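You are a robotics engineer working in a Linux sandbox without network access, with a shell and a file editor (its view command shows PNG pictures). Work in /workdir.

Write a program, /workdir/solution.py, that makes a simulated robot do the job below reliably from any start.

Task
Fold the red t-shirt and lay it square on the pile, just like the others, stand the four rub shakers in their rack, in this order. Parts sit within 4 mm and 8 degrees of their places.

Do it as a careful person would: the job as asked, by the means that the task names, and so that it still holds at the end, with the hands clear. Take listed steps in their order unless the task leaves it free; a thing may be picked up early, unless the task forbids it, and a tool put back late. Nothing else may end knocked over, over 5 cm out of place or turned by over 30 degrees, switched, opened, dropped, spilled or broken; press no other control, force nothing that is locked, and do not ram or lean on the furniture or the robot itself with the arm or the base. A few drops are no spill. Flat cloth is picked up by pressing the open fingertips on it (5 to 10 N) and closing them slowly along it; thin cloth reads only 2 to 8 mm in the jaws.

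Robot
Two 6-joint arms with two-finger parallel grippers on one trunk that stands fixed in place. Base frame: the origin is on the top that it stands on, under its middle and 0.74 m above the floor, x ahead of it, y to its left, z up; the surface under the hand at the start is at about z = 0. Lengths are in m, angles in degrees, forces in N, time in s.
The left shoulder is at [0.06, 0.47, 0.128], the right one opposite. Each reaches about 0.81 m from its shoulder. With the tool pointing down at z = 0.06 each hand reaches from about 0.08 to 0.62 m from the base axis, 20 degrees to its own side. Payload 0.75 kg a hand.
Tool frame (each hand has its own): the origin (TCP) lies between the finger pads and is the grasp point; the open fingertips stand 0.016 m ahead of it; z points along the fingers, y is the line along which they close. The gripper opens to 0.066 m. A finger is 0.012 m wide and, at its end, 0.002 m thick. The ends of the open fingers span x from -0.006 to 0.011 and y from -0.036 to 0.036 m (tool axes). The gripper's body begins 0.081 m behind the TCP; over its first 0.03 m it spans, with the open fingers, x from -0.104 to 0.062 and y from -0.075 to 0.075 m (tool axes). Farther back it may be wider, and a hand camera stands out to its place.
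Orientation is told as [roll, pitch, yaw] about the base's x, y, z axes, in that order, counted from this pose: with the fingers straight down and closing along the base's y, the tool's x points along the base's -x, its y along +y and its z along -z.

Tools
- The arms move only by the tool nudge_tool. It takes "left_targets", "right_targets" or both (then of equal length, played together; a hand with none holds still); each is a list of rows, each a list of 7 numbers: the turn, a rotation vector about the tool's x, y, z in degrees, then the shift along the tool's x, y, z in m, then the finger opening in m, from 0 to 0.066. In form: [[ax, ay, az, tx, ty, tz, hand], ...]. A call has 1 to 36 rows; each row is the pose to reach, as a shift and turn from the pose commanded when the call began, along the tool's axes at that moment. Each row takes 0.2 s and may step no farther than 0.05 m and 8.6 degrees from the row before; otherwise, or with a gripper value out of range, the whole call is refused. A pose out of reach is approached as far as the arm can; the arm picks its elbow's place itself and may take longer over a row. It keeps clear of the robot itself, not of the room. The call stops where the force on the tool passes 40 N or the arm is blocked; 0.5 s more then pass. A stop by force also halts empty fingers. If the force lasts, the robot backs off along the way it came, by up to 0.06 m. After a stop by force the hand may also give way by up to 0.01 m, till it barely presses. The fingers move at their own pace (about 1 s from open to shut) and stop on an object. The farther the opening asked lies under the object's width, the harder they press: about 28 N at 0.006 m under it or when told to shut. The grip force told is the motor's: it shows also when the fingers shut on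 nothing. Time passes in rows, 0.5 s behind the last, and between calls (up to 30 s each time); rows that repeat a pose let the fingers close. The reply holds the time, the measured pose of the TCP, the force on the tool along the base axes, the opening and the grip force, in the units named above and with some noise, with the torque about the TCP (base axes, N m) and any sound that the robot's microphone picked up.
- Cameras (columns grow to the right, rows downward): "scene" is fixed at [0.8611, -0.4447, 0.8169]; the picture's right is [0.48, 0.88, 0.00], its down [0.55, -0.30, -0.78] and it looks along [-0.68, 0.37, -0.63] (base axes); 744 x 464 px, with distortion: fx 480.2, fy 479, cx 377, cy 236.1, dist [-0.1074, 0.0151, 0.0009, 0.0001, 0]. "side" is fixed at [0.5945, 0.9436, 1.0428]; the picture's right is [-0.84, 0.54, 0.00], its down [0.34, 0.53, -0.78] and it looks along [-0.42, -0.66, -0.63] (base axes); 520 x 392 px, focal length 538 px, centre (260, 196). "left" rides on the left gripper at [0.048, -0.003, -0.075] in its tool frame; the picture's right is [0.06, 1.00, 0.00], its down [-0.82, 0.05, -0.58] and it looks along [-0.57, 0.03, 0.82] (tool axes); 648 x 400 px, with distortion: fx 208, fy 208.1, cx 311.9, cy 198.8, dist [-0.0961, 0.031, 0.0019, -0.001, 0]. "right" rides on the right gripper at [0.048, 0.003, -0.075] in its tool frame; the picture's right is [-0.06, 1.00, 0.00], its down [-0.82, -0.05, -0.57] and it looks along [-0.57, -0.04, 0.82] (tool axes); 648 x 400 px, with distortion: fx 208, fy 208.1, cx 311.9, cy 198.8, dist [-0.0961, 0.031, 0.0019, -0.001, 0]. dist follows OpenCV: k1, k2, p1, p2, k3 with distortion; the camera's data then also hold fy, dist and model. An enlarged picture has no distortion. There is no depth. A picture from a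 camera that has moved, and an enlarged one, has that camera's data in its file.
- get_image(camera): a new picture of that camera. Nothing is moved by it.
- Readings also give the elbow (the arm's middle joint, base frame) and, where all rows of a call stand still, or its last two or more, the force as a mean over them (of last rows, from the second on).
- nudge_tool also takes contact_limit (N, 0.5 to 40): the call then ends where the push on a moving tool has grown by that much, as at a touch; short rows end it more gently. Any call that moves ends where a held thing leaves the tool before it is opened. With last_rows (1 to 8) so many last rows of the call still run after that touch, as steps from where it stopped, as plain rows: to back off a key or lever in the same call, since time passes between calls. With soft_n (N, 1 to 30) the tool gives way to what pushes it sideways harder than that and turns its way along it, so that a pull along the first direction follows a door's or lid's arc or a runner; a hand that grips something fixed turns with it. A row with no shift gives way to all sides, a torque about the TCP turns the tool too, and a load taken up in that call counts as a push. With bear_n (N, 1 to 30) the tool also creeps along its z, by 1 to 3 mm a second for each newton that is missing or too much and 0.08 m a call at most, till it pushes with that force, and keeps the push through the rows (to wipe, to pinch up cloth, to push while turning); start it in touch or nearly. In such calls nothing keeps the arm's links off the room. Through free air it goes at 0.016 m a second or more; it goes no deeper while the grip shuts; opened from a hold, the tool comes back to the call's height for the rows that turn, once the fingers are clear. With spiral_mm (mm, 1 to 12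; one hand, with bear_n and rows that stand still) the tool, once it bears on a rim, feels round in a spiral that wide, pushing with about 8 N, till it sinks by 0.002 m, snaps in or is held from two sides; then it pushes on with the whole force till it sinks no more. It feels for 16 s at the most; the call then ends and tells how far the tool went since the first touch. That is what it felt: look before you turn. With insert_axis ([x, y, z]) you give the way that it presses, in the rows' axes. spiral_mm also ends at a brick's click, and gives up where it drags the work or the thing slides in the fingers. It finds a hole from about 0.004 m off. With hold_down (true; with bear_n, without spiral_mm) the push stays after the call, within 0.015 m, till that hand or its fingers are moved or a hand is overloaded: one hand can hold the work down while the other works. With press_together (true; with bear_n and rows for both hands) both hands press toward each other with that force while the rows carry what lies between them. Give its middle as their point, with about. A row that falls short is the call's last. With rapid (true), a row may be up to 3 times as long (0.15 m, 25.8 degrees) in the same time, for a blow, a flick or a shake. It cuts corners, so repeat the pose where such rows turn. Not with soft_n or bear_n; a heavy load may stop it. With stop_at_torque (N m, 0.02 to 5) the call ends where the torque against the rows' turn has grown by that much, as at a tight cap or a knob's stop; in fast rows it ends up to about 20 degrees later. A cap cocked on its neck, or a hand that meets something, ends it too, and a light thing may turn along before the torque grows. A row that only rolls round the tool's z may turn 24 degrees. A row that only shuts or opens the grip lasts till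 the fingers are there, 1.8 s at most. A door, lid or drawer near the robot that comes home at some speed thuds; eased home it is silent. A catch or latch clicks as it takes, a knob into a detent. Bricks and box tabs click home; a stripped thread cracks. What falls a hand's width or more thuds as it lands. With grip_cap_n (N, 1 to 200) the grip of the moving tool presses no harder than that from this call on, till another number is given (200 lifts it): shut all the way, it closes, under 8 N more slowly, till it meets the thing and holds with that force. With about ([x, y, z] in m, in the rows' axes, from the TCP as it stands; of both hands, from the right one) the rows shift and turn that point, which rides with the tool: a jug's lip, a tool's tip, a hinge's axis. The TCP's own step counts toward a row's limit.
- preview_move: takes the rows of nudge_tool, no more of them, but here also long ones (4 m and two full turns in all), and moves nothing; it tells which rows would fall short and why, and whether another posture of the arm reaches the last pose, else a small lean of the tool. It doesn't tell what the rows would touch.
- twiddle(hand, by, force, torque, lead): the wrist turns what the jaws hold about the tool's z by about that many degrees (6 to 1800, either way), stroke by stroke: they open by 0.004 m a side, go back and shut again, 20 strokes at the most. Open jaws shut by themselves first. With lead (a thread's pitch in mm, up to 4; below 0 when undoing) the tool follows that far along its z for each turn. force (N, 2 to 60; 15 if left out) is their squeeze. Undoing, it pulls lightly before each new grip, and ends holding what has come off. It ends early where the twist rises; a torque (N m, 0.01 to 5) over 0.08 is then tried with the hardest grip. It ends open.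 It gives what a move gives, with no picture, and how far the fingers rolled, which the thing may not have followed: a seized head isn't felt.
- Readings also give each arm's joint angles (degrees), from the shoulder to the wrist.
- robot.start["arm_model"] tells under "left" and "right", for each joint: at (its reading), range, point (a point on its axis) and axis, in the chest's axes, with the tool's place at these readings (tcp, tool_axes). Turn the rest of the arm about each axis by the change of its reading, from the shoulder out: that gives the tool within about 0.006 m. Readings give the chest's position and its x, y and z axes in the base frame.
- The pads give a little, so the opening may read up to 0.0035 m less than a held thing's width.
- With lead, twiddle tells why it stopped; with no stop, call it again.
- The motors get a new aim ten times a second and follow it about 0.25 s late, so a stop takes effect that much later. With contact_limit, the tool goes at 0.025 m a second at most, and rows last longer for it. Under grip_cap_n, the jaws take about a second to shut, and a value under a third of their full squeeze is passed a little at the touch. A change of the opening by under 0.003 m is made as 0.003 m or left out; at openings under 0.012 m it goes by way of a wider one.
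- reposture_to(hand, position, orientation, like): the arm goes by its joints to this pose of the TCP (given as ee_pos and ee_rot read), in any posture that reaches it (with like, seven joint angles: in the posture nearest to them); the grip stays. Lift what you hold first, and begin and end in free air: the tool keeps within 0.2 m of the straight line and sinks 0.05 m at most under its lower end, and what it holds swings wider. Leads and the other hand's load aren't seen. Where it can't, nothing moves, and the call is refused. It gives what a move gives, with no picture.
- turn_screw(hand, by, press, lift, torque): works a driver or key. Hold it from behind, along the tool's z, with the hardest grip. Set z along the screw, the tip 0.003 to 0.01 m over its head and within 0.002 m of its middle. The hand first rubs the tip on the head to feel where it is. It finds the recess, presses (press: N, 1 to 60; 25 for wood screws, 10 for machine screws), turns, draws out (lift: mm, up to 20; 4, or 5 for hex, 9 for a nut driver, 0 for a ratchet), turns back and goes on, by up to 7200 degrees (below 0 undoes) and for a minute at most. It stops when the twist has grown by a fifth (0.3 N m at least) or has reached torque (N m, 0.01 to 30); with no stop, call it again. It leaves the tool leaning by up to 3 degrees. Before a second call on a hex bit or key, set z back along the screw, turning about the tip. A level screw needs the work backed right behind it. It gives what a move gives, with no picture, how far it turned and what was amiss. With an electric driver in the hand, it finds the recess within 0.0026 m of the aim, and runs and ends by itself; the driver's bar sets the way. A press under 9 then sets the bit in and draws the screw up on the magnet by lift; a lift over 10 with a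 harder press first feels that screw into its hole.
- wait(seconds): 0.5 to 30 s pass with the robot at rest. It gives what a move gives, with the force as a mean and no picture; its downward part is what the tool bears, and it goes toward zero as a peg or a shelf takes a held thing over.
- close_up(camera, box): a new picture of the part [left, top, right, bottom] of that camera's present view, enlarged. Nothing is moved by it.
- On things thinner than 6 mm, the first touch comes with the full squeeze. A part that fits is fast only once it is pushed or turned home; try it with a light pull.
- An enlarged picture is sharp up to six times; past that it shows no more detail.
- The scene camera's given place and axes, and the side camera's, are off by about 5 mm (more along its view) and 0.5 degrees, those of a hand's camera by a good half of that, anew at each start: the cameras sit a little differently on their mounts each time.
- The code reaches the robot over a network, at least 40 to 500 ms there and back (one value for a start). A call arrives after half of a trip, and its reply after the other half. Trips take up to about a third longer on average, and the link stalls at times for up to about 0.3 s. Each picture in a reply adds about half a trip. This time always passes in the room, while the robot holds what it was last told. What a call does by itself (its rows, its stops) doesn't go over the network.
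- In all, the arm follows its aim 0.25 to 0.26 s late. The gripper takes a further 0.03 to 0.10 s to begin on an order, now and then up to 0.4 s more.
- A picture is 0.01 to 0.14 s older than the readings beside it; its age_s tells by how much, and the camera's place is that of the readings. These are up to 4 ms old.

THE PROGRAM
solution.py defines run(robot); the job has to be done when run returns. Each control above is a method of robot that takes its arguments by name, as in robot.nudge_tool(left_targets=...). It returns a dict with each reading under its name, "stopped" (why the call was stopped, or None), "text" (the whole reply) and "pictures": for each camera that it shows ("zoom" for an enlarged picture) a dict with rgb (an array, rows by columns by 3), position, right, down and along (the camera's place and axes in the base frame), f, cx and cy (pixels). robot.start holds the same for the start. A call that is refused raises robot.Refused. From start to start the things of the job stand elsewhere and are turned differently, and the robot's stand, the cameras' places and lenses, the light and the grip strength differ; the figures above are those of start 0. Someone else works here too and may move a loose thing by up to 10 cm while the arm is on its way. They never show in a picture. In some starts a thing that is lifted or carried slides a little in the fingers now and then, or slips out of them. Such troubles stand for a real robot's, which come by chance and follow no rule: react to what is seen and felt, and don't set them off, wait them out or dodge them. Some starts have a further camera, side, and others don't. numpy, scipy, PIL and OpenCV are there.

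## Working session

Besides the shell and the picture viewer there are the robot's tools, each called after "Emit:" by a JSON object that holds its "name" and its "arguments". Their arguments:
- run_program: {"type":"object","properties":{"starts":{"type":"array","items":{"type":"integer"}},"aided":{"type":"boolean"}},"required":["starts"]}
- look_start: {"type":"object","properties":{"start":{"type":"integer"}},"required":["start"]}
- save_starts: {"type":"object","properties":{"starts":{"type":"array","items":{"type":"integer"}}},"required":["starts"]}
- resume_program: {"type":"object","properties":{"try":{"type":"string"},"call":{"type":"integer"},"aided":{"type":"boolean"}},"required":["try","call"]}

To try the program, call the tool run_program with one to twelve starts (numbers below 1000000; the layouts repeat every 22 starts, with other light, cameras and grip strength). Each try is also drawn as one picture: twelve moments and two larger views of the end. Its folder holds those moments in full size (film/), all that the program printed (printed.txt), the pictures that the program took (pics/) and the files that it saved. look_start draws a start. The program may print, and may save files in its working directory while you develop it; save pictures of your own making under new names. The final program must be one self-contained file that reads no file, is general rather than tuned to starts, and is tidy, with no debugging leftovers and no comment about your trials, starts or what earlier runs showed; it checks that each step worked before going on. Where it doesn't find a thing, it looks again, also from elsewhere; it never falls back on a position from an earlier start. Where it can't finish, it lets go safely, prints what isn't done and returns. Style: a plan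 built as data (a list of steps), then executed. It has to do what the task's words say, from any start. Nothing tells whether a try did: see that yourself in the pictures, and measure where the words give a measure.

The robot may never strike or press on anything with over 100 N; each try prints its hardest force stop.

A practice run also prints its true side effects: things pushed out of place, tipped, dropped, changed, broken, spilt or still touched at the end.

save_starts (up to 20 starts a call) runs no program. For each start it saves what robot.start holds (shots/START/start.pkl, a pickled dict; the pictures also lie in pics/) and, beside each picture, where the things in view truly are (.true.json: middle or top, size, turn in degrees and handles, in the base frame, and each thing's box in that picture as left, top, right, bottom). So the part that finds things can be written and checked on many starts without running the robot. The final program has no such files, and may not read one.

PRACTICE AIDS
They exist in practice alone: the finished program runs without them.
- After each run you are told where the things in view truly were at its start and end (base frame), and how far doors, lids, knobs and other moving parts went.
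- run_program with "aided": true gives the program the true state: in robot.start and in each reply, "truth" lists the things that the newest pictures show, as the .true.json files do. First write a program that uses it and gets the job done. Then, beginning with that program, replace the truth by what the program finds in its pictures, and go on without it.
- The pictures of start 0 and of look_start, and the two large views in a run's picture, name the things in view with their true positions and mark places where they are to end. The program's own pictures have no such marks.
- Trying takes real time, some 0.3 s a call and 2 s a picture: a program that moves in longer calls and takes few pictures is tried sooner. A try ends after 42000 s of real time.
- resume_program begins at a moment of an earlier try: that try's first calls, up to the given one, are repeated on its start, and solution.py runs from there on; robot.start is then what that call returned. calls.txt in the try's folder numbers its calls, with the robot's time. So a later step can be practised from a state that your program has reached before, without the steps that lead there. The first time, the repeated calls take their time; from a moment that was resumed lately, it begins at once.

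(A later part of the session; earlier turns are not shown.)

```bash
    rig.follow({hand: [shifted(path[0], 0.006 * Z)]}, step=0.01)
    bearing_down = dict(bear_n=press, insert_axis=(-arm.read[2, :3]).tolist())
    rig.set_grip([hand], [WIDE_OPEN] * 3, **bearing_down)
    rise = tip_of(rig.where(hand))[2] - height
    rig.follow({hand: [shifted(place, rise * Z) for place in path[1:]]}, step=0.012, **bearing_down)
    rig.follow({hand: [shifted(rig.where(hand), 0.05 * Z)]})
''')
# finding
cut('f_find.py','def silhouette','def solid_distance','''def cap_cover(view, place):
    """Share of the top of the cap that looks black, as it does if a shaker has this pose."""
    spots = np.array([[radius * heading(angle) + SHAKER_HEIGHT / 2 * Z for angle in range(0, 360, 10)]
                      for radius in (0.01, 0.016, 0.02)])
    return float(np.nan_to_num(view.sample(view.black(), spots @ place[:3, :3].T + place[:3, 3])).mean())


''')
cut('f_find.py','def spot_shakers','def cap_cover','''def spot_shakers(views, floor, known):
    """Rough places of further shakers that the views show, standing or lying, the likeliest first."""
    grid = np.stack(np.meshgrid(np.arange(-0.17, 0.56, 0.006), np.arange(-0.75, 0.75, 0.006), [0.0]), -1)[:, :, 0]
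    grid[..., 2] = floor(grid)
    found = []
    for height, axes in ((SHAKER_HEIGHT / 2, [Z]), (SHAKER_RADIUS, map(heading, range(0, 360, 15)))):
        # Only places that lie beside something orange in two views are worth the work.
        near = sum(cv2.dilate(np.nan_to_num(view.sample(view.orange(), grid + height * Z)), np.ones((11, 11)))
                   for view in views)
        centres = (grid + height * Z)[near > 1.5][:30000]
        for axis in axes if len(centres) else ():
            votes = sum(shaker_votes(view, centres, axis) for view in views)
            found += [(vote, Shaker(centre, axis)) for vote, centre in zip(votes[votes > 0.35], centres[votes > 0.35])]
    shakers = list(known)
    for _, shaker in sorted(found, key=lambda entry: -entry[0]):
        if all(gap(shaker.centre, other.centre) > 0.052 for other in shakers):
            shakers.append(shaker)
    return shakers[len(known):]


''')
sub('f_find.py','    fit_shaker.shown = shown\n','')
sub('f_find.py','''    fit_rack.shown = ((seen[:, 0] > seen[:, 1]).sum(), (seen[:, 0] < seen[:, 1]).sum())
''','')
sub('f_find.py','''@dataclass
class Shaker:''','''@dataclass(eq=False)
class Shaker:''')
sub('f_find.py','''def shaker_votes(''','''def standing_at(foot):
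    return Shaker(foot + SHAKER_HEIGHT / 2 * Z, Z)


def shaker_votes(''')
E
cat > g_shake.py <<'E'


# ---------------------------------------------------------------- what stands on the table

PILE_OUTLINE = rectangle(0.199, 0.18)
PILE_HEIGHT = 0.06
PILE_TOP = 0.095           # with the shirt on it
RINGS = rectangle(RING_PITCH, RING_PITCH)[[3, 0, 2, 1]]
# Left hand's views of its half of the table (the right's are mirrored): x, y, distance, yaw, lean, toward.
SURVEY_VIEWS = ((0.12, 0.26, 0.40, -90, 0, 0), (0.25, 0.47, 0.40, 0, 0, 0),
                (0.20, 0.45, 0.36, 0, 20, 180), (0.36, 0.35, 0.45, 0, 0, 0))
FURTHER_VIEWS = ((0.34, 0.10, 0.40, -30, 20, -60), (0.10, 0.66, 0.38, 90, 0, 0), (0.00, 0.28, 0.36, -90, 20, -120),
                 (0.42, 0.52, 0.36, 0, 20, 20))
BASE = Frame(np.zeros(3), 0.0)


def look_round(rig, stations):
    views = [view for station in stations for view in look_from_both_sides(rig, BASE, *station)]
    return views + [rig.look(camera) for camera in rig.fixed_cameras]


def spot_pile(views):
    """Rough frame of the pile, which is red and lies round a yellow flame; or None."""
    grid = np.stack(np.meshgrid(np.arange(0.0, 0.6, 0.006), np.arange(-0.7, 0.7, 0.006), [PILE_HEIGHT]), -1)[:, :, 0]
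    votes = cv2.blur(sum(np.nan_to_num(view.sample(view.yellow(), grid)) for view in views), (5, 5))
    if votes.max() < 0.5:
        return None
    return spot(views, View.cloth, PILE_OUTLINE, PILE_HEIGHT - 0.01, around(grid.reshape(-1, 3)[votes.argmax()], 0.16))


def around(middle, radius):
    return lambda points: np.linalg.norm((points - middle)[..., :2], axis=-1) < radius


class Table:
    """Where the things of the job were last seen."""

    def __init__(self, rig):
        self.rig = rig
        self.pile = self.rack = None
        self.loose = []              # shakers that are not in the rack
        self.filled = []             # rings that hold one

    def is_known(self):
        return bool(self.pile and self.rack) and len(self.loose) + len(self.filled) == len(RINGS)

    def survey(self):
        """Find the pile, the rack and all shakers, looking further afield if one of them is missing."""
        views = []
        for stations in (SURVEY_VIEWS, FURTHER_VIEWS):
            views += look_round(self.rig, stations)
            self.pile = self.pile or spot_pile(views)
            self.rack = spot(views, View.brown, rectangle(RACK_SIDE, RACK_SIDE), RACK_FLOOR) or self.rack
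            if self.pile and self.rack:
                self.inspect_rack()
                seated = [standing_at(self.ring(index)) for index in self.filled]
                self.loose = spot_shakers(views, self.floor, seated)[:len(RINGS) - len(seated)]
                if self.is_known():
                    return
        if not (self.pile and self.rack):
            raise Mishap("the pile or the rack cannot be found")

    def inspect_rack(self):
        """Measure the rack from above, and see which of its rings a shaker sits in."""
        rig, hand = self.rig, self.rig.nearer_hand(self.rack.origin)
        views = []
        for distance in (0.3, 0.215):
            rig.travel({hand: rig.arms[hand].viewpoint(self.rack.point(-0.02, 0, RACK_FLOOR), distance,
                                                       pointing_down(self.rack.yaw))}, grip=WIDE_OPEN)
            view = rig.look(hand)
            rack = fit_rack(view, self.rack)
            if rack:
                self.rack = rack
                views.append(view)
                self.filled = self._seated_in(view) if len(views) == 1 else self.filled
        if not views:
            raise Mishap("the rack is not where it was")

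    def _seated_in(self, view):
        seats = [standing_at(self.ring(index)) for index in range(len(RINGS))]
        seen = [fit_shaker(view, seat) for seat in seats]
        return [index for index, (seat, shaker) in enumerate(zip(seats, seen)) if shaker
                and gap(shaker.centre, seat.centre) < 0.008 and shaker.centre[2] < seat.centre[2] + 0.009]

    def ring(self, index):
        return self.rack.point(*RINGS[index], RACK_FLOOR + self.rack.origin[2])

    def floor(self, points):
        """Height of what a shaker would rest on at some points."""
        on_rack = (abs(self.rack.local(points)) < RACK_SIDE / 2).all(-1)
        on_pile = (abs(self.pile.local(points)) < PILE_OUTLINE.max(0)).all(-1)
        return 0.025 * on_rack + 0.08 * on_pile

    def obstacles(self, but=None):
        """Upright cylinders that cover what stands on the table: rows of x, y, radius and top."""
        rows = [(*arm.shoulder[:2], radius, top) for arm in self.rig.arms.values()
                for radius, top in ((0.105, 0.02), (0.07, 0.2))]
        rows += [(0.0, 0.0, 0.05, 1.0)]
        rows += [(*self.pile.point(*corner)[:2], 0.068, PILE_TOP) for corner in PILE_OUTLINE / 2]
        rows += [(*self.ring(index)[:2], 0.05, RACK_TOP) for index in range(len(RINGS))]
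        rows += [(*self.ring(index)[:2], SHAKER_RADIUS, RACK_FLOOR + SHAKER_HEIGHT) for index in self.filled]
        rows += [(*shaker.centre[:2], SHAKER_RADIUS, shaker.centre[2] + SHAKER_HEIGHT / 2) if shaker.stands
                 else (*shaker.centre[:2], 0.05, shaker.centre[2] + SHAKER_RADIUS)
                 for shaker in self.loose if shaker is not but]
        return np.array(rows)

    def free_spots(self, arm, near, but, allowed=lambda spot: True):
        """Bare places within an arm's easy reach, the nearest to a point first."""
        obstacles = self.obstacles(but)
        spots = [np.array([x, y, 0.0]) for x in np.arange(-0.03, 0.46, 0.025) for y in np.arange(-0.65, 0.66, 0.025)]
        spots = [spot for spot in spots if 0.18 < arm.distance(spot) < 0.54 and allowed(spot)
                 and (np.linalg.norm(spot[:2] - obstacles[:, :2], axis=1) - obstacles[:, 2]).min() > 0.065]
        return sorted(spots, key=lambda spot: gap(spot, near))[:120]


# ---------------------------------------------------------------- handling shakers

GRIP_HEIGHT = 0.066        # of the TCP over a shaker's foot
STAND_OFF = 0.065          # from the last look to the grasp
SLIDE_ROOM = 0.045         # a shaker that slides farther than this has left the fingers
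HANDOVER_PLACE = np.array([0.24, 0.0, 0.0])
UPRIGHT_LEANS = (0, -12, 12, -24, 24)
LYING_LEANS = (-45, 45, -55, 55, -65, 65, -73, 73)
CROSSWISE_LEANS = (-90, 90, -78, 78, -105, 105, -120, 120)
# Points that bound the open hand and the wrist, in the tool's frame.
HAND_POINTS = np.array([(x, side * y, z) for side in (-1, 1) for x, y, z in (
    (0, 0.036, 0.016), (0, 0.044, -0.01), (0, 0.058, -0.045), (0, 0.075, -0.081), (0.04, 0.075, -0.081),
    (0.07, 0.02, -0.07), (-0.104, 0.03, -0.081), (-0.05, 0.03, -0.081),
    (0.035, 0.035, -0.14), (-0.035, 0.035, -0.14), (0.035, 0.035, -0.21), (-0.035, 0.035, -0.21))])


def clearance(target, obstacles):
    """Room between the open hand and the obstacles or the table."""
    points = HAND_POINTS @ target[:3, :3].T + target[:3, 3]
    beside = np.linalg.norm(points[:, None, :2] - obstacles[:, :2], axis=2) - obstacles[:, 2]
    return min(np.maximum(beside, points[:, 2:] - obstacles[:, 3]).min(), points[:, 2].min() + 0.005)


def grasp_pose(shaker, roll, lean):
    """Tool pose round a shaker: rolled about its axis, and leaning from it about the line of the fingers."""
    return shaker.pose @ pose((GRIP_HEIGHT - SHAKER_HEIGHT / 2) * Z, pointing_down(roll) @ turn(Y, lean))


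def backed_off(target):
    return shifted(target, -STAND_OFF * target[:3, 2])


def grasps(arm, shaker, leans, obstacles):
    """The rolls and leans within reach that leave the hand some room, the best first."""
    options = []
    for roll in arm.outward(shaker.centre) + np.arange(-150, 151, 10) if shaker.stands else (0, 180):
        for lean in leans:
            target = grasp_pose(shaker, roll, lean)
            room = min(clearance(target, obstacles), clearance(backed_off(target), obstacles))
            if room > -0.002 and all(map(arm.reaches, (target, backed_off(target), shifted(target, 0.11 * Z)))):
                strain = 1e-4 * abs(lean) + 0.002 * abs(arm.joints(target)[5])
                options.append((min(room, 0.022) - strain, roll, lean))
    return [option[1:] for option in sorted(options, reverse=True)]


def first_place(arm, goals, lean, obstacles):
    """The first of some goals that a shaker held with this lean can be put at, with the grasp there; or None."""
    return next(((goal, roll, lean) for goal in goals for roll, _ in grasps(arm, goal, [lean], obstacles)), None)


def plan_move(arm, shaker, feet, obstacles):
    """A grasp, and the place that it leads to. A lying shaker that cannot be stood up
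    from where it lies is laid in the open first, with its cap away from the arm."""
    lying = (Shaker(foot + SHAKER_RADIUS * Z, heading(arm.outward(foot) + aside))
             for foot in feet for aside in (0, 60, -60))
    ways = [(UPRIGHT_LEANS if shaker.stands else LYING_LEANS, [standing_at(foot) for foot in feet[:30]])]
    if not shaker.stands:
        ways.append((CROSSWISE_LEANS, [goal for goal in lying if grasps(arm, goal, LYING_LEANS[:2], obstacles)]))
    for leans, goals in ways:
        for grasp in grasps(arm, shaker, leans, obstacles):
            place = first_place(arm, goals, grasp[1], obstacles)
            if place:
                return grasp, place
    raise Mishap("a shaker cannot be got at")


def carrying_path(arm, start, end, obstacles, lowest):
    """Poses that swing a held shaker round the arm's base, no higher than the things on the way demand."""
    shares = np.linspace(0, 1, 25)
    ends = [place[:3, 3] for place in (start, end)]
    bearings = np.interp(shares, [0, 1], [arm.outward(point) for point in ends])
    distances = np.interp(shares, [0, 1], [arm.distance(point) for point in ends])
    low = obstacles[obstacles[:, 3] < 0.15]
    path = []
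    for joints, angle, distance in zip(np.linspace(arm.joints(start), arm.joints(end), len(shares)), bearings, distances):
        point = arm.shoulder + distance * heading(angle)
        gaps = np.linalg.norm(point[:2] - low[:, :2], axis=1) - low[:, 2]
        foot = max(lowest, (low[:, 3] + SLIDE_ROOM - 4 * np.maximum(gaps - 0.045, 0)).max())
        swung = arm.chain(joints)[2]
        place = pose(at_height(point, GRIP_HEIGHT + foot), turn(Z, angle - arm.outward(swung[:3, 3])) @ swung[:3, :3])
        path.append(arm.upright(tip_of(place), place[:3, :3]))
    return path


class ShakerWork:
    """Moves shakers out of the way, from arm to arm and into the rack."""

    def __init__(self, rig, table, in_the_way):
        self.rig, self.table, self.in_the_way = rig, table, in_the_way

    def look_again(self):
        self.rig.let_go()
        self.table.survey()

    def _blocking(self):
        return [shaker for shaker in self.table.loose if self.in_the_way(shaker.centre, 0.0) or not shaker.stands]

    def are_clear(self):
        if not self.table.is_known():
            raise Mishap("a shaker is missing")
        return not self._blocking()

    def clear_one(self):
        shaker = self._blocking()[0]
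        self._shift(self.rig.nearer_hand(shaker.centre), shaker, shaker.centre,
                    lambda spot: not self.in_the_way(spot, 0.015))

    def are_racked(self):
        self.table.inspect_rack()
        if len(self.table.filled) < len(RINGS) and not self.table.loose:
            raise Mishap("a shaker is missing")
        return len(self.table.filled) == len(RINGS)

    def advance_one(self):
        """Put a shaker into the rack; or first stand it up, or pass it over by way of the table."""
        hand = self.rig.nearer_hand(self.table.rack.origin)
        arm = self.rig.arms[hand]
        shaker = min(self.table.loose, key=lambda loose: (
            gap(loose.centre, self.table.rack.origin) > 0.12, loose.stands, arm.distance(loose.centre)))
        helper = self.rig.nearer_hand(shaker.centre)
        if shaker.stands and arm.distance(shaker.centre) < 0.56:
            self._rack(hand, shaker)
        else:
            self._shift(helper, shaker, shaker.centre if helper == hand else HANDOVER_PLACE)
            self.rig.rest(helper)

    def _shift(self, hand, shaker, near, allowed=lambda spot: True):
        """Stand a shaker on the bare table, as near to a point as may be."""
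        place = self._fetch(hand, shaker, self.table.free_spots(self.rig.arms[hand], near, shaker, allowed))
        if place:
            self._set_down(hand, shaker, *place)

    def _rack(self, hand, shaker):
        table = self.table
        place = self._fetch(hand, shaker, [table.ring(index) for index in range(len(RINGS))
                                           if index not in table.filled])
        if place and self._insert(hand, grasp_pose(*place)):
            self._let_go(hand)
            table.loose.remove(shaker)
        elif place:
            self._put_aside(hand, shaker, place[2])

    def _fetch(self, hand, shaker, feet):
        """Pick a shaker up and bring it over the first of some places that suits; returns that place.
        If it slides in the fingers, it is put aside for a new grasp, and there is no such place."""
        rig, arm, obstacles = self.rig, self.rig.arms[hand], self.table.obstacles(shaker)
        rig.make_room_for(hand)
        grasp, place = self._take_aim(hand, shaker, feet, obstacles)
        target = grasp_pose(shaker, *grasp)
        rig.follow({hand: [blend(backed_off(target), target, 0.25), target]}, step=0.012)
        rig.settle({hand: target}, tolerance=0.0015)
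        rig.set_grip([hand], [0.0])
        self._check_hold(hand)
        held = np.linalg.inv(target) @ shaker.pose
        cover = cap_cover(rig.look(hand), rig.where(hand) @ held)
        path = carrying_path(arm, target, grasp_pose(*place), obstacles, 0.03 if shaker.stands else 0.11)
        for _ in self._carry(hand, path):
            if shaker.stands and cap_cover(rig.look(hand), rig.where(hand) @ held) < cover - 0.12:
                print("a shaker has slid in the fingers; taking it anew")
                self._put_aside(hand, shaker, grasp[1])
                return None
        return place

    def _take_aim(self, hand, shaker, feet, obstacles):
        """Bring the open hand before a shaker, and look till the shaker is seen to stay where it is."""
        rig = self.rig
        for _ in range(4):
            grasp, place = plan_move(rig.arms[hand], shaker, feet, obstacles)
            rig.travel({hand: backed_off(grasp_pose(shaker, *grasp))}, grip=WIDE_OPEN)
            seen = fit_shaker(rig.look(hand), shaker)
            if not seen:
                break
            moved = np.linalg.norm(seen.centre - shaker.centre)
            shaker.centre, shaker.axis = seen.centre, seen.axis
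            if moved < 0.012:
                return grasp, place
        raise Mishap("a shaker is not where it was")

    def _carry(self, hand, path):
        """Follow a path with a shaker in short legs, and yield after each."""
        steps = self.rig.even_steps([self.rig.where(hand), *path])
        for first in range(0, len(steps), 5):
            arrived = self.rig.follow({hand: steps[first:first + 5]}, step=0.03)
            self._check_hold(hand)
            if not arrived:
                self.rig.follow({hand: steps[first:first + 5][-1:]}, step=0.02)
            yield

    def _check_hold(self, hand):
        if not 0.036 < self.rig.opening(hand) < 0.051:
            raise Mishap("the hand has no hold of its shaker")

    def _lower(self, hand, target):
        """Go down gently to a pose or till something is touched; returns how far above the pose that is."""
        self.rig.follow({hand: [target]}, step=0.004, contact_limit=7)
        self._check_hold(hand)
        return self.rig.where(hand)[2, 3] - target[2, 3]

    def _insert(self, hand, seat):
        """Lower a held shaker into a ring, feeling for the opening if it meets the rim."""
        rig = self.rig
        entry = shifted(seat, (RACK_TOP - RACK_FLOOR + 0.007) * Z)
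        above = self._lower(hand, entry)
        if above > 0.012:
            return False
        if above < 0.003:
            rig.settle({hand: entry}, tolerance=0.0012)
        if self._lower(hand, shifted(seat, -0.004 * Z)) < 0.011:
            return True
        rig.set_grip([hand], [0.0] * 10, bear_n=6, spiral_mm=5, insert_axis=(-rig.arms[hand].read[2, :3]).tolist())
        self._check_hold(hand)
        return rig.where(hand)[2, 3] - seat[2, 3] < 0.007

    def _put_aside(self, hand, shaker, lean):
        """Stand a held shaker on the nearest bare place."""
        arm, here, obstacles = self.rig.arms[hand], self.rig.where(hand), self.table.obstacles(shaker)
        place = first_place(arm, map(standing_at, self.table.free_spots(arm, here[:3, 3], shaker)), lean, obstacles)
        if not place:
            raise Mishap("there is no room to put a shaker down")
        for _ in self._carry(hand, carrying_path(arm, here, grasp_pose(*place), obstacles, SLIDE_ROOM)):
            pass
        self._set_down(hand, shaker, *place)

    def _set_down(self, hand, shaker, goal, roll, lean):
        """Lower a held shaker to the table, let go and see that it stays there."""
        self._lower(hand, shifted(grasp_pose(goal, roll, lean), -0.007 * Z))
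        self._let_go(hand)
        seen = fit_shaker(self.rig.look(hand), goal)
        if not seen:
            raise Mishap("a shaker is not where it was put")
        shaker.centre, shaker.axis = seen.centre, seen.axis

    def _let_go(self, hand):
        self.rig.resume_from_reading(hand)
        self.rig.set_grip([hand], [WIDE_OPEN])
        self.rig.follow({hand: [backed_off(self.rig.where(hand))]}, step=0.02)
E
cat > h_shirt.py <<'E'


# ---------------------------------------------------------------- moving the pile

# Half of the outline of a folded shirt on the pile: u runs from its collar to its fold.
HALF_FOLDED = np.array([(-0.087, 0.0), (-0.089, 0.03), (-0.095, 0.045), (-0.083, 0.056), (-0.076, 0.076),
                        (-0.06, 0.087), (0.0, 0.086), (0.08, 0.08), (0.09, 0.072), (0.095, 0.0)])
FOLDED = np.vstack([HALF_FOLDED, (HALF_FOLDED * [1, -1])[-2:0:-1]])
# Both hands reach the pile here, and the folded shirt waits just in front of it.
MEETING_PLACE = Frame(np.array([0.405, 0.04, 0.0]), 0.0)
WAITING_PLACE = Frame(MEETING_PLACE.point(-0.228, 0), 0.0)


def route(start, goal):
    """Frames that take the pile from one place to another, round the corner of the waiting shirt."""
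    far = max(start, goal, key=lambda frame: gap(frame.origin, MEETING_PLACE.origin))
    aside = far.origin[1] - MEETING_PLACE.origin[1]
    corner = Frame(MEETING_PLACE.point(0, aside - 0.03 * np.sign(aside)), 0.6 * far.yaw)
    stops = [start, corner, goal] if abs(goal.origin[1] - start.origin[1]) > 0.12 else [start, goal]
    return [start] + [first.toward(second, share) for first, second in zip(stops, stops[1:]) for share in (0.5, 1)]


class PileWork:
    """Brings the pile within reach of both hands, and back to where it was."""

    def __init__(self, rig, table):
        self.rig, self.table = rig, table
        self.home = None             # set once the pile has been taken from its place
        self.height = PILE_HEIGHT    # of its top

    def look(self):
        rig, pile = self.rig, self.table.pile
        hand = rig.nearer_hand(pile.origin)
        rig.make_room_for(hand)
        rig.travel({hand: rig.arms[hand].viewpoint(pile.point(-0.02, 0, self.height), 0.36, pointing_down(pile.yaw))},
                   grip=WIDE_OPEN)
        return rig.look(hand)

    def measure(self):
        """Find the pile's frame from straight above it."""
        height = self.height - 0.01
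        for _ in range(3):
            view, before = self.look(), self.table.pile
            pile = track(before, cloth_outline([view], before, height), FOLDED, lambda local: (abs(local) < 0.135).all(1))
            points = pile.local(cloth_outline([view], pile, height))
            if np.mean(abs(to_outline(points[(abs(points) < 0.135).all(1)], FOLDED)[0]) < 0.015) < 0.6:
                raise Mishap("the pile is not where it was")
            self.table.pile = pile
            if gap(pile.origin, before.origin) < 0.025:
                return

    def look_again(self):
        self.rig.let_go()
        views = [self.look()] + [self.rig.look(camera) for camera in self.rig.fixed_cameras]
        self.table.pile = spot(views, View.cloth, PILE_OUTLINE, self.height - 0.01, lambda points: around(
            self.table.pile.origin, 0.3)(points) & ~around(WAITING_PLACE.origin, 0.1)(points)) or self.table.pile

    def is_fetched(self):
        self.measure()
        return self.table.pile.is_near(MEETING_PLACE, 0.02, 7)

    def fetch(self):
        pile = self.table.pile
        if not self.home or gap(pile.origin, MEETING_PLACE.origin) > 0.15:
            self.home = pile
        steer(self.rig, route(pile, MEETING_PLACE), self.height, 7)
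        self.table.pile = MEETING_PLACE

    def is_home(self):
        self.measure()
        return not self.home or self.table.pile.is_near(self.home, 0.028, 16)

    def slide_back(self):
        """The pile trails the fingers, so they go and turn a little farther than it should."""
        pile, home = self.table.pile, self.home
        beyond = Frame(home.origin + 0.016 * unit(home.origin - pile.origin), pile.yaw + 1.4 * (home.yaw - pile.yaw))
        steer(self.rig, route(pile, beyond), self.height, 16)
        self.table.pile = home


# ---------------------------------------------------------------- folding the shirt

# Left hand's views of the flat shirt (the right's are mirrored): u, v, distance, yaw, lean, toward.
CALIBRATION_VIEWS = (
    (0.35, 0.00, 0.36, -120, 35, -80), (0.35, 0.16, 0.36, -60, 35, -140), (0.06, 0.11, 0.41, 0, 35, -90),
    (0.09, 0.00, 0.35, 0, 20, -60), (0.21, 0.14, 0.33, 10, 25, 10), (0.33, 0.08, 0.30, 30, 35, -160))
HEM = PATTERN[:, 0].max()
STATIONS = (0.04, 0.12, 0.2, 0.28, 0.36)       # where along the shirt its width is measured
PACKAGE = rectangle(0.19, 0.18)                # the shirt folded in half
FOLD_LINE = 0.085
# Ways of the fingertips from a pinch to where the cloth is laid: u, v toward the hand's own side, and height.
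SLEEVE_WAY = ((0.121, 0.205, 0.004), (0.109, 0.15, 0.066), (0.101, 0.096, 0.12), (0.104, 0.031, 0.062),
              (0.116, -0.013, 0.022))
HEM_CORNER_WAY = ((0.368, 0.06, 0.04), (0.376, 0.03, 0.018))
# Way of the fold up onto the pile: u in the pile's frame, and height.
CLIMB = ((-0.14, 0.1), (-0.12, 0.17), (-0.085, 0.19), (-0.03, 0.195), (0.02, 0.17), (0.056, 0.125), (0.078, 0.082))
COLLAR_END = 0.01
COLLAR_ARC = 0.8


def leaning_inward(frame, hand):
    """Tool rotation that closes along a frame's u and leaves room for the other hand."""
    inward = frame.yaw - 90.0 * SIDE[hand]
    return pointing_down(inward, 28, inward)


class ShirtWork:
    """Folds the shirt's sides in and its collar over its hem, turns it round and draws it onto the pile."""

    def __init__(self, rig, table, pile_work):
        self.rig, self.table, self.pile_work = rig, table, pile_work
        self.frame = None            # of the open shirt at its neck; once halved, of its middle
        self.shape = PATTERN         # its outline in that frame
        self.points = None           # that outline as last seen
        self.halved = self.laid = False
        self.faults = []

    def is_found(self):
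        return self.frame is not None

    def find(self):
        """Find the shirt, and use its known outline to measure the errors of both arms."""
        rig = self.rig
        views = [rig.look(camera) for camera in (*rig.fixed_cameras, *HANDS)]
        frame = spot(views, View.red, PATTERN, CLOTH_HEIGHT)
        frame = frame or spot(views + look_round(rig, SURVEY_VIEWS + FURTHER_VIEWS), View.red, PATTERN, CLOTH_HEIGHT)
        if not frame:
            raise Mishap("the shirt cannot be found")
        views = [view for station in CALIBRATION_VIEWS for view in look_from_both_sides(rig, frame, *station)]
        frame, fits = calibrate(list(rig.arms.values()), views, frame)
        if min(fits) < 0.7:
            for arm in rig.arms.values():
                arm.error = np.zeros_like(arm.error)
            raise Mishap("the pictures do not agree on the shirt's outline")
        self.frame = frame

    def in_the_way(self, point, margin):
        """Whether the shirt, the pile or the hands that move them sweep a point."""
        shirt = self.frame
        patches = [(Frame(shirt.point(0.19, 0), shirt.yaw), 0.31, 0.235),
                   (Frame(shirt.point(0.135, 0), shirt.yaw), 0.115, 0.315), (WAITING_PLACE, 0.15, 0.225)]
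        patches += [(frame, 0.145, 0.135) for frame in route(self.table.pile, MEETING_PLACE)]
        return any((abs(frame.local(point)) < [length + margin, width + margin]).all()
                   for frame, length, width in patches)

    def _middle(self):
        """Frame of the shirt's middle, pointing away from the robot."""
        return Frame(self.frame.point(0 if self.halved else 0.19, 0), (self.frame.yaw + 90) % 180 - 90)

    def _look(self):
        return look_from_both_sides(self.rig, self._middle(), 0, 0, 0.42, -90, 25, -90)

    def _off_pile(self, points):
        return (abs(self.table.pile.local(points)) > PILE_OUTLINE.max(0) + 0.02).any(-1)

    def _outline(self, views, height):
        points = cloth_outline(views, self._middle(), height)
        return points[self._off_pile(points)]

    def look_again(self):
        self.pile_work.look_again()
        if not self.laid:
            views = self._look() + [self.rig.look(camera) for camera in self.rig.fixed_cameras]
            self.frame = spot(views, View.cloth, self.shape, 0.01, self._off_pile, self.frame.yaw) or self.frame

    def _measure_open(self, changed_side=0):
        points = self._outline(self._look(), 0.005)
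        self.frame = track(self.frame, points, self.shape, lambda local: (local[:, 1] * changed_side < 0.06)
                           & (abs(local[:, 1]) < 0.27) & (local[:, 0] < 0.45))
        self.points = self.frame.local(points)

    def _measure_halved(self):
        """Set the frame on the halved shirt's middle and square with its fold and sides."""
        views = self._look()
        points = self._outline(views, 0.01)
        for _ in range(2):
            self.frame = track(self.frame, points, PACKAGE, lambda local: (abs(local) < 0.13).all(1))
        self.points = self.frame.local(points)
        if flame_in(views, self.frame, 0.025) is None or np.mean((abs(self.points) < 0.13).all(1)) < 0.85:
            raise Mishap("the shirt does not lie folded with its print on top")

    def _overhang(self, hand):
        """The point of the outline that lies farthest out on a hand's side; v counts toward that side."""
        points = self.points * [1, SIDE[hand]]
        points = points[points[:, 1] < np.where(points[:, 0] < 0.2, 0.26, 0.2)]
        return np.median(points[np.argsort(points[:, 1])[-3:]], 0)

    def side_is_in(self, hand):
        side = SIDE[hand]
        self._measure_open(side)
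        if self._overhang(hand)[1] < 0.2:
            widths = [edge(self.points, 1, side * 0.1, (u - 0.015, u + 0.015), 0.06) for u in STATIONS]
            own = np.vstack([HALF_PATTERN[:7] * [1, side], [(0.008, widths[0])], np.c_[STATIONS, widths], [(HEM, widths[-1])]])
            other = self.shape[self.shape[:, 1] * side < 0]
            self.shape = np.vstack([own, other] if side > 0 else [other, own[::-1]])
        return self._overhang(hand)[1] < FOLD_LINE + 0.028

    def fold_side(self, hand):
        """Lay the sleeve inward, or else the corner of the hem, or else whatever still sticks out."""
        u, v = self._overhang(hand)
        if v > 0.2:
            self._fold_over(hand, SLEEVE_WAY, 32)
        elif u > 0.27:
            self._fold_over(hand, ((u, v - 0.011, 0.004), (u + 0.01, 0.1, 0.045), *HEM_CORNER_WAY), 0)
        else:
            self._fold_over(hand, ((u, v - 0.011, 0.004), (u, FOLD_LINE, v - 0.07), (u, 2 * FOLD_LINE - v, 0.022)), 0)

    def _fold_over(self, hand, way, twist):
        """Pinch the cloth at the first point of a way and lay it at the last, twisting the hand meanwhile."""
        arm, side, shirt = self.rig.arms[hand], SIDE[hand], self.frame
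        inward = heading(shirt.yaw - side * 90)
        tips = [shirt.point(u, side * v, height) for u, v, height in way]
        twists = np.interp([v for _, v, _ in way], [way[-1][1], way[0][1]], [twist, -twist])
        rotations = [pointing_down(shirt.yaw + side * angle) for angle in twists]
        pinch(self.rig, {hand: arm.level_jaws(tips[0], rotations[0])}, 0.03, {hand: inward})
        carry_cloth(self.rig, {hand: list(map(arm.upright, tips[1:], rotations[1:]))}, inward)

    def is_halved(self):
        if self.halved:
            self._measure_halved()
        else:
            self._measure_open()
        return self.halved

    def fold_in_half(self):
        """Lay the shoulders on the hem, which brings the collar and the print on top."""
        shirt, points = self.frame, self.points
        u, end = 0.016, edge(points, 0, HEM, (-0.03, 0.03)) - COLLAR_END
        shoulders, hems = ({hand: edge(points, 1, side * FOLD_LINE, band) for hand, side in SIDE.items()}
                           for band in ((0.02, 0.06), (0.3, 0.37)))
        drift = (sum(hems.values()) - sum(shoulders.values())) / 2
        peak = COLLAR_ARC * (end - u) / 2 - 0.006
        targets, paths, inward = {}, {}, {}
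        for hand, side in SIDE.items():
            arm, rotation, v = self.rig.arms[hand], leaning_inward(shirt, hand), shoulders[hand] - side * 0.012
            targets[hand] = arm.level_jaws(shirt.point(u, v, 0.012), rotation)
            paths[hand] = [arm.upright(shirt.point(u + share * (end - u), v + share * drift,
                                                   0.012 + 0.016 * share + peak * (1 - abs(2 * share - 1))), rotation)
                           for share in (0.25, 0.5, 0.75, 1.0)]
            inward[hand] = heading(shirt.yaw - side * 30)
        pinch(self.rig, targets, 0.04, inward)
        carry_cloth(self.rig, paths, heading(shirt.yaw))
        self.frame, self.shape, self.halved = Frame(shirt.point(HEM - 0.075, 0), shirt.yaw + 180), PACKAGE, True

    def is_turned(self):
        self._measure_halved()
        return self.frame.is_near(WAITING_PLACE, 0.02, 8)

    def turn_round(self):
        """Slide the halved shirt to its waiting place, turning its collar toward the robot."""
        start = self.frame
        spin = wrap(WAITING_PLACE.yaw - start.yaw)
        if abs(spin) > 120:
            way = -SIDE[self.rig.nearer_hand((start.origin + WAITING_PLACE.origin) / 2)]
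            spin = way * (way * spin % 360)
        steer(self.rig, [Frame(start.toward(WAITING_PLACE, share).origin,
                               start.yaw + 1.06 * spin * np.clip((share - 0.1) / 0.7, 0, 1))
                         for share in np.linspace(0, 1, 11)], 0.014, 4)
        self.frame = WAITING_PLACE

    def is_laid(self):
        if not self.laid:
            self._measure_halved()
            return False
        pile, view = self.table.pile, self.pile_work.look()
        points = pile.local(cloth_outline([view], pile, PILE_HEIGHT + 0.01))
        off = abs(abs(np.percentile(points, [1, 99], axis=0)) - PILE_OUTLINE.max(0)).max()
        if off > 0.06 or flame_in([view], pile, PILE_TOP) is None:
            raise Mishap("the shirt does not lie on the pile")
        if off > 0.025:
            self.faults.append(f"an edge of the shirt lies {off:.3f} m from the pile's")
        return True

    def draw_onto_pile(self):
        """Lift the fold with both hands, high enough not to drag the pile, and lay it on the pile's."""
        if not self.frame.is_near(WAITING_PLACE, 0.035, 15):
            self.turn_round()
            return
        arms, shirt, pile = self.rig.arms, self.frame, self.table.pile
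        fold = edge(self.points, 0, 0.095, (-0.06, 0.06), 0.03)
        left, right = (edge(self.points, 1, side * 0.09, (fold - 0.05, fold - 0.015)) for side in (1, -1))
        spread = (left - right) / 2 - 0.02
        start = Frame(shirt.point(fold - 0.018, (left + right) / 2), shirt.yaw)
        bars = [Frame(pile.point(u, share * pile.local(start.origin)[1]), pile.yaw + share * wrap(shirt.yaw - pile.yaw))
                for (u, _), share in zip(CLIMB, (0.8, 0.3) + (0,) * len(CLIMB))]
        paths = {hand: [arms[hand].upright(bar.point(0, side * spread, height), leaning_inward(bar, hand))
                        for bar, (_, height) in zip(bars, CLIMB)] for hand, side in SIDE.items()}
        pinch(self.rig, {hand: arms[hand].level_jaws(start.point(0, side * spread, 0.018), leaning_inward(start, hand))
                         for hand, side in SIDE.items()}, 0.046, dict.fromkeys(HANDS, -heading(shirt.yaw)))
        carry_cloth(self.rig, paths, heading(pile.yaw))
        self.laid, self.pile_work.height = True, PILE_HEIGHT + 0.016
E
cat > i_plan.py <<'E'


# ---------------------------------------------------------------- the plan

@dataclass
class Step:
    name: str
    is_done: Callable          # looks, and tells whether the step's aim is reached
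    act: Callable              # works toward that aim
    look_again: Callable       # frees the hands and finds things anew after a mishap
    tries: int = 5


def execute(step):
    """Look and act in turn till the step is seen to be done; False if it never is."""
    upset = False
    for tries_left in range(step.tries, -1, -1):
        try:
            if upset:
                step.look_again()
            upset = False
            if step.is_done():
                return True
            if tries_left:
                step.act()
        except Mishap as mishap:
            print(f"{step.name}: {mishap}")
            upset = True
    return False


def run(robot):
    rig = Rig(robot)
    table = Table(rig)
    pile = PileWork(rig, table)
    shirt = ShirtWork(rig, table, pile)
    shakers = ShakerWork(rig, table, shirt.in_the_way)
    put_pile_back = Step("slide the pile back to its place", pile.is_home, pile.slide_back, pile.look_again)
    plan = [
        Step("find the shirt", shirt.is_found, shirt.find, rig.let_go, 3),
        Step("find the pile, the rack and the shakers", table.is_known, table.survey, rig.let_go, 3),
        Step("stand the shakers out of the way", shakers.are_clear, shakers.clear_one, shakers.look_again, 12),
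        *(Step(f"fold the shirt's {hand} side in", partial(shirt.side_is_in, hand), partial(shirt.fold_side, hand),
               shirt.look_again) for hand in HANDS),
        Step("fold the shirt in half", shirt.is_halved, shirt.fold_in_half, shirt.look_again),
        Step("turn the shirt round", shirt.is_turned, shirt.turn_round, shirt.look_again),
        Step("slide the pile to the shirt", pile.is_fetched, pile.fetch, pile.look_again),
        Step("lay the shirt on the pile", shirt.is_laid, shirt.draw_onto_pile, shirt.look_again),
        put_pile_back,
        Step("stand the shakers in the rack", shakers.are_racked, shakers.advance_one, shakers.look_again, 18),
    ]
    while plan and execute(plan[0]):
        plan.pop(0)
    if pile.home and put_pile_back in plan[1:] and execute(put_pile_back):
        plan.remove(put_pile_back)
    try:
        rig.let_go()
    except Mishap as mishap:
        print(f"Not done: take the hands away ({mishap})")
    for line in [f"Not done: {step.name}" for step in plan] + [f"Not neat: {fault}" for fault in shirt.faults]:
        print(line)
E
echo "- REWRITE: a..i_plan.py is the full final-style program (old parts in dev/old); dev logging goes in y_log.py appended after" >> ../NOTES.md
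sed -i "s/g_shake h_shirt'/g_shake h_shirt i_plan'/" L.py; python3 -c "import L"
```

```text
(no output)
```

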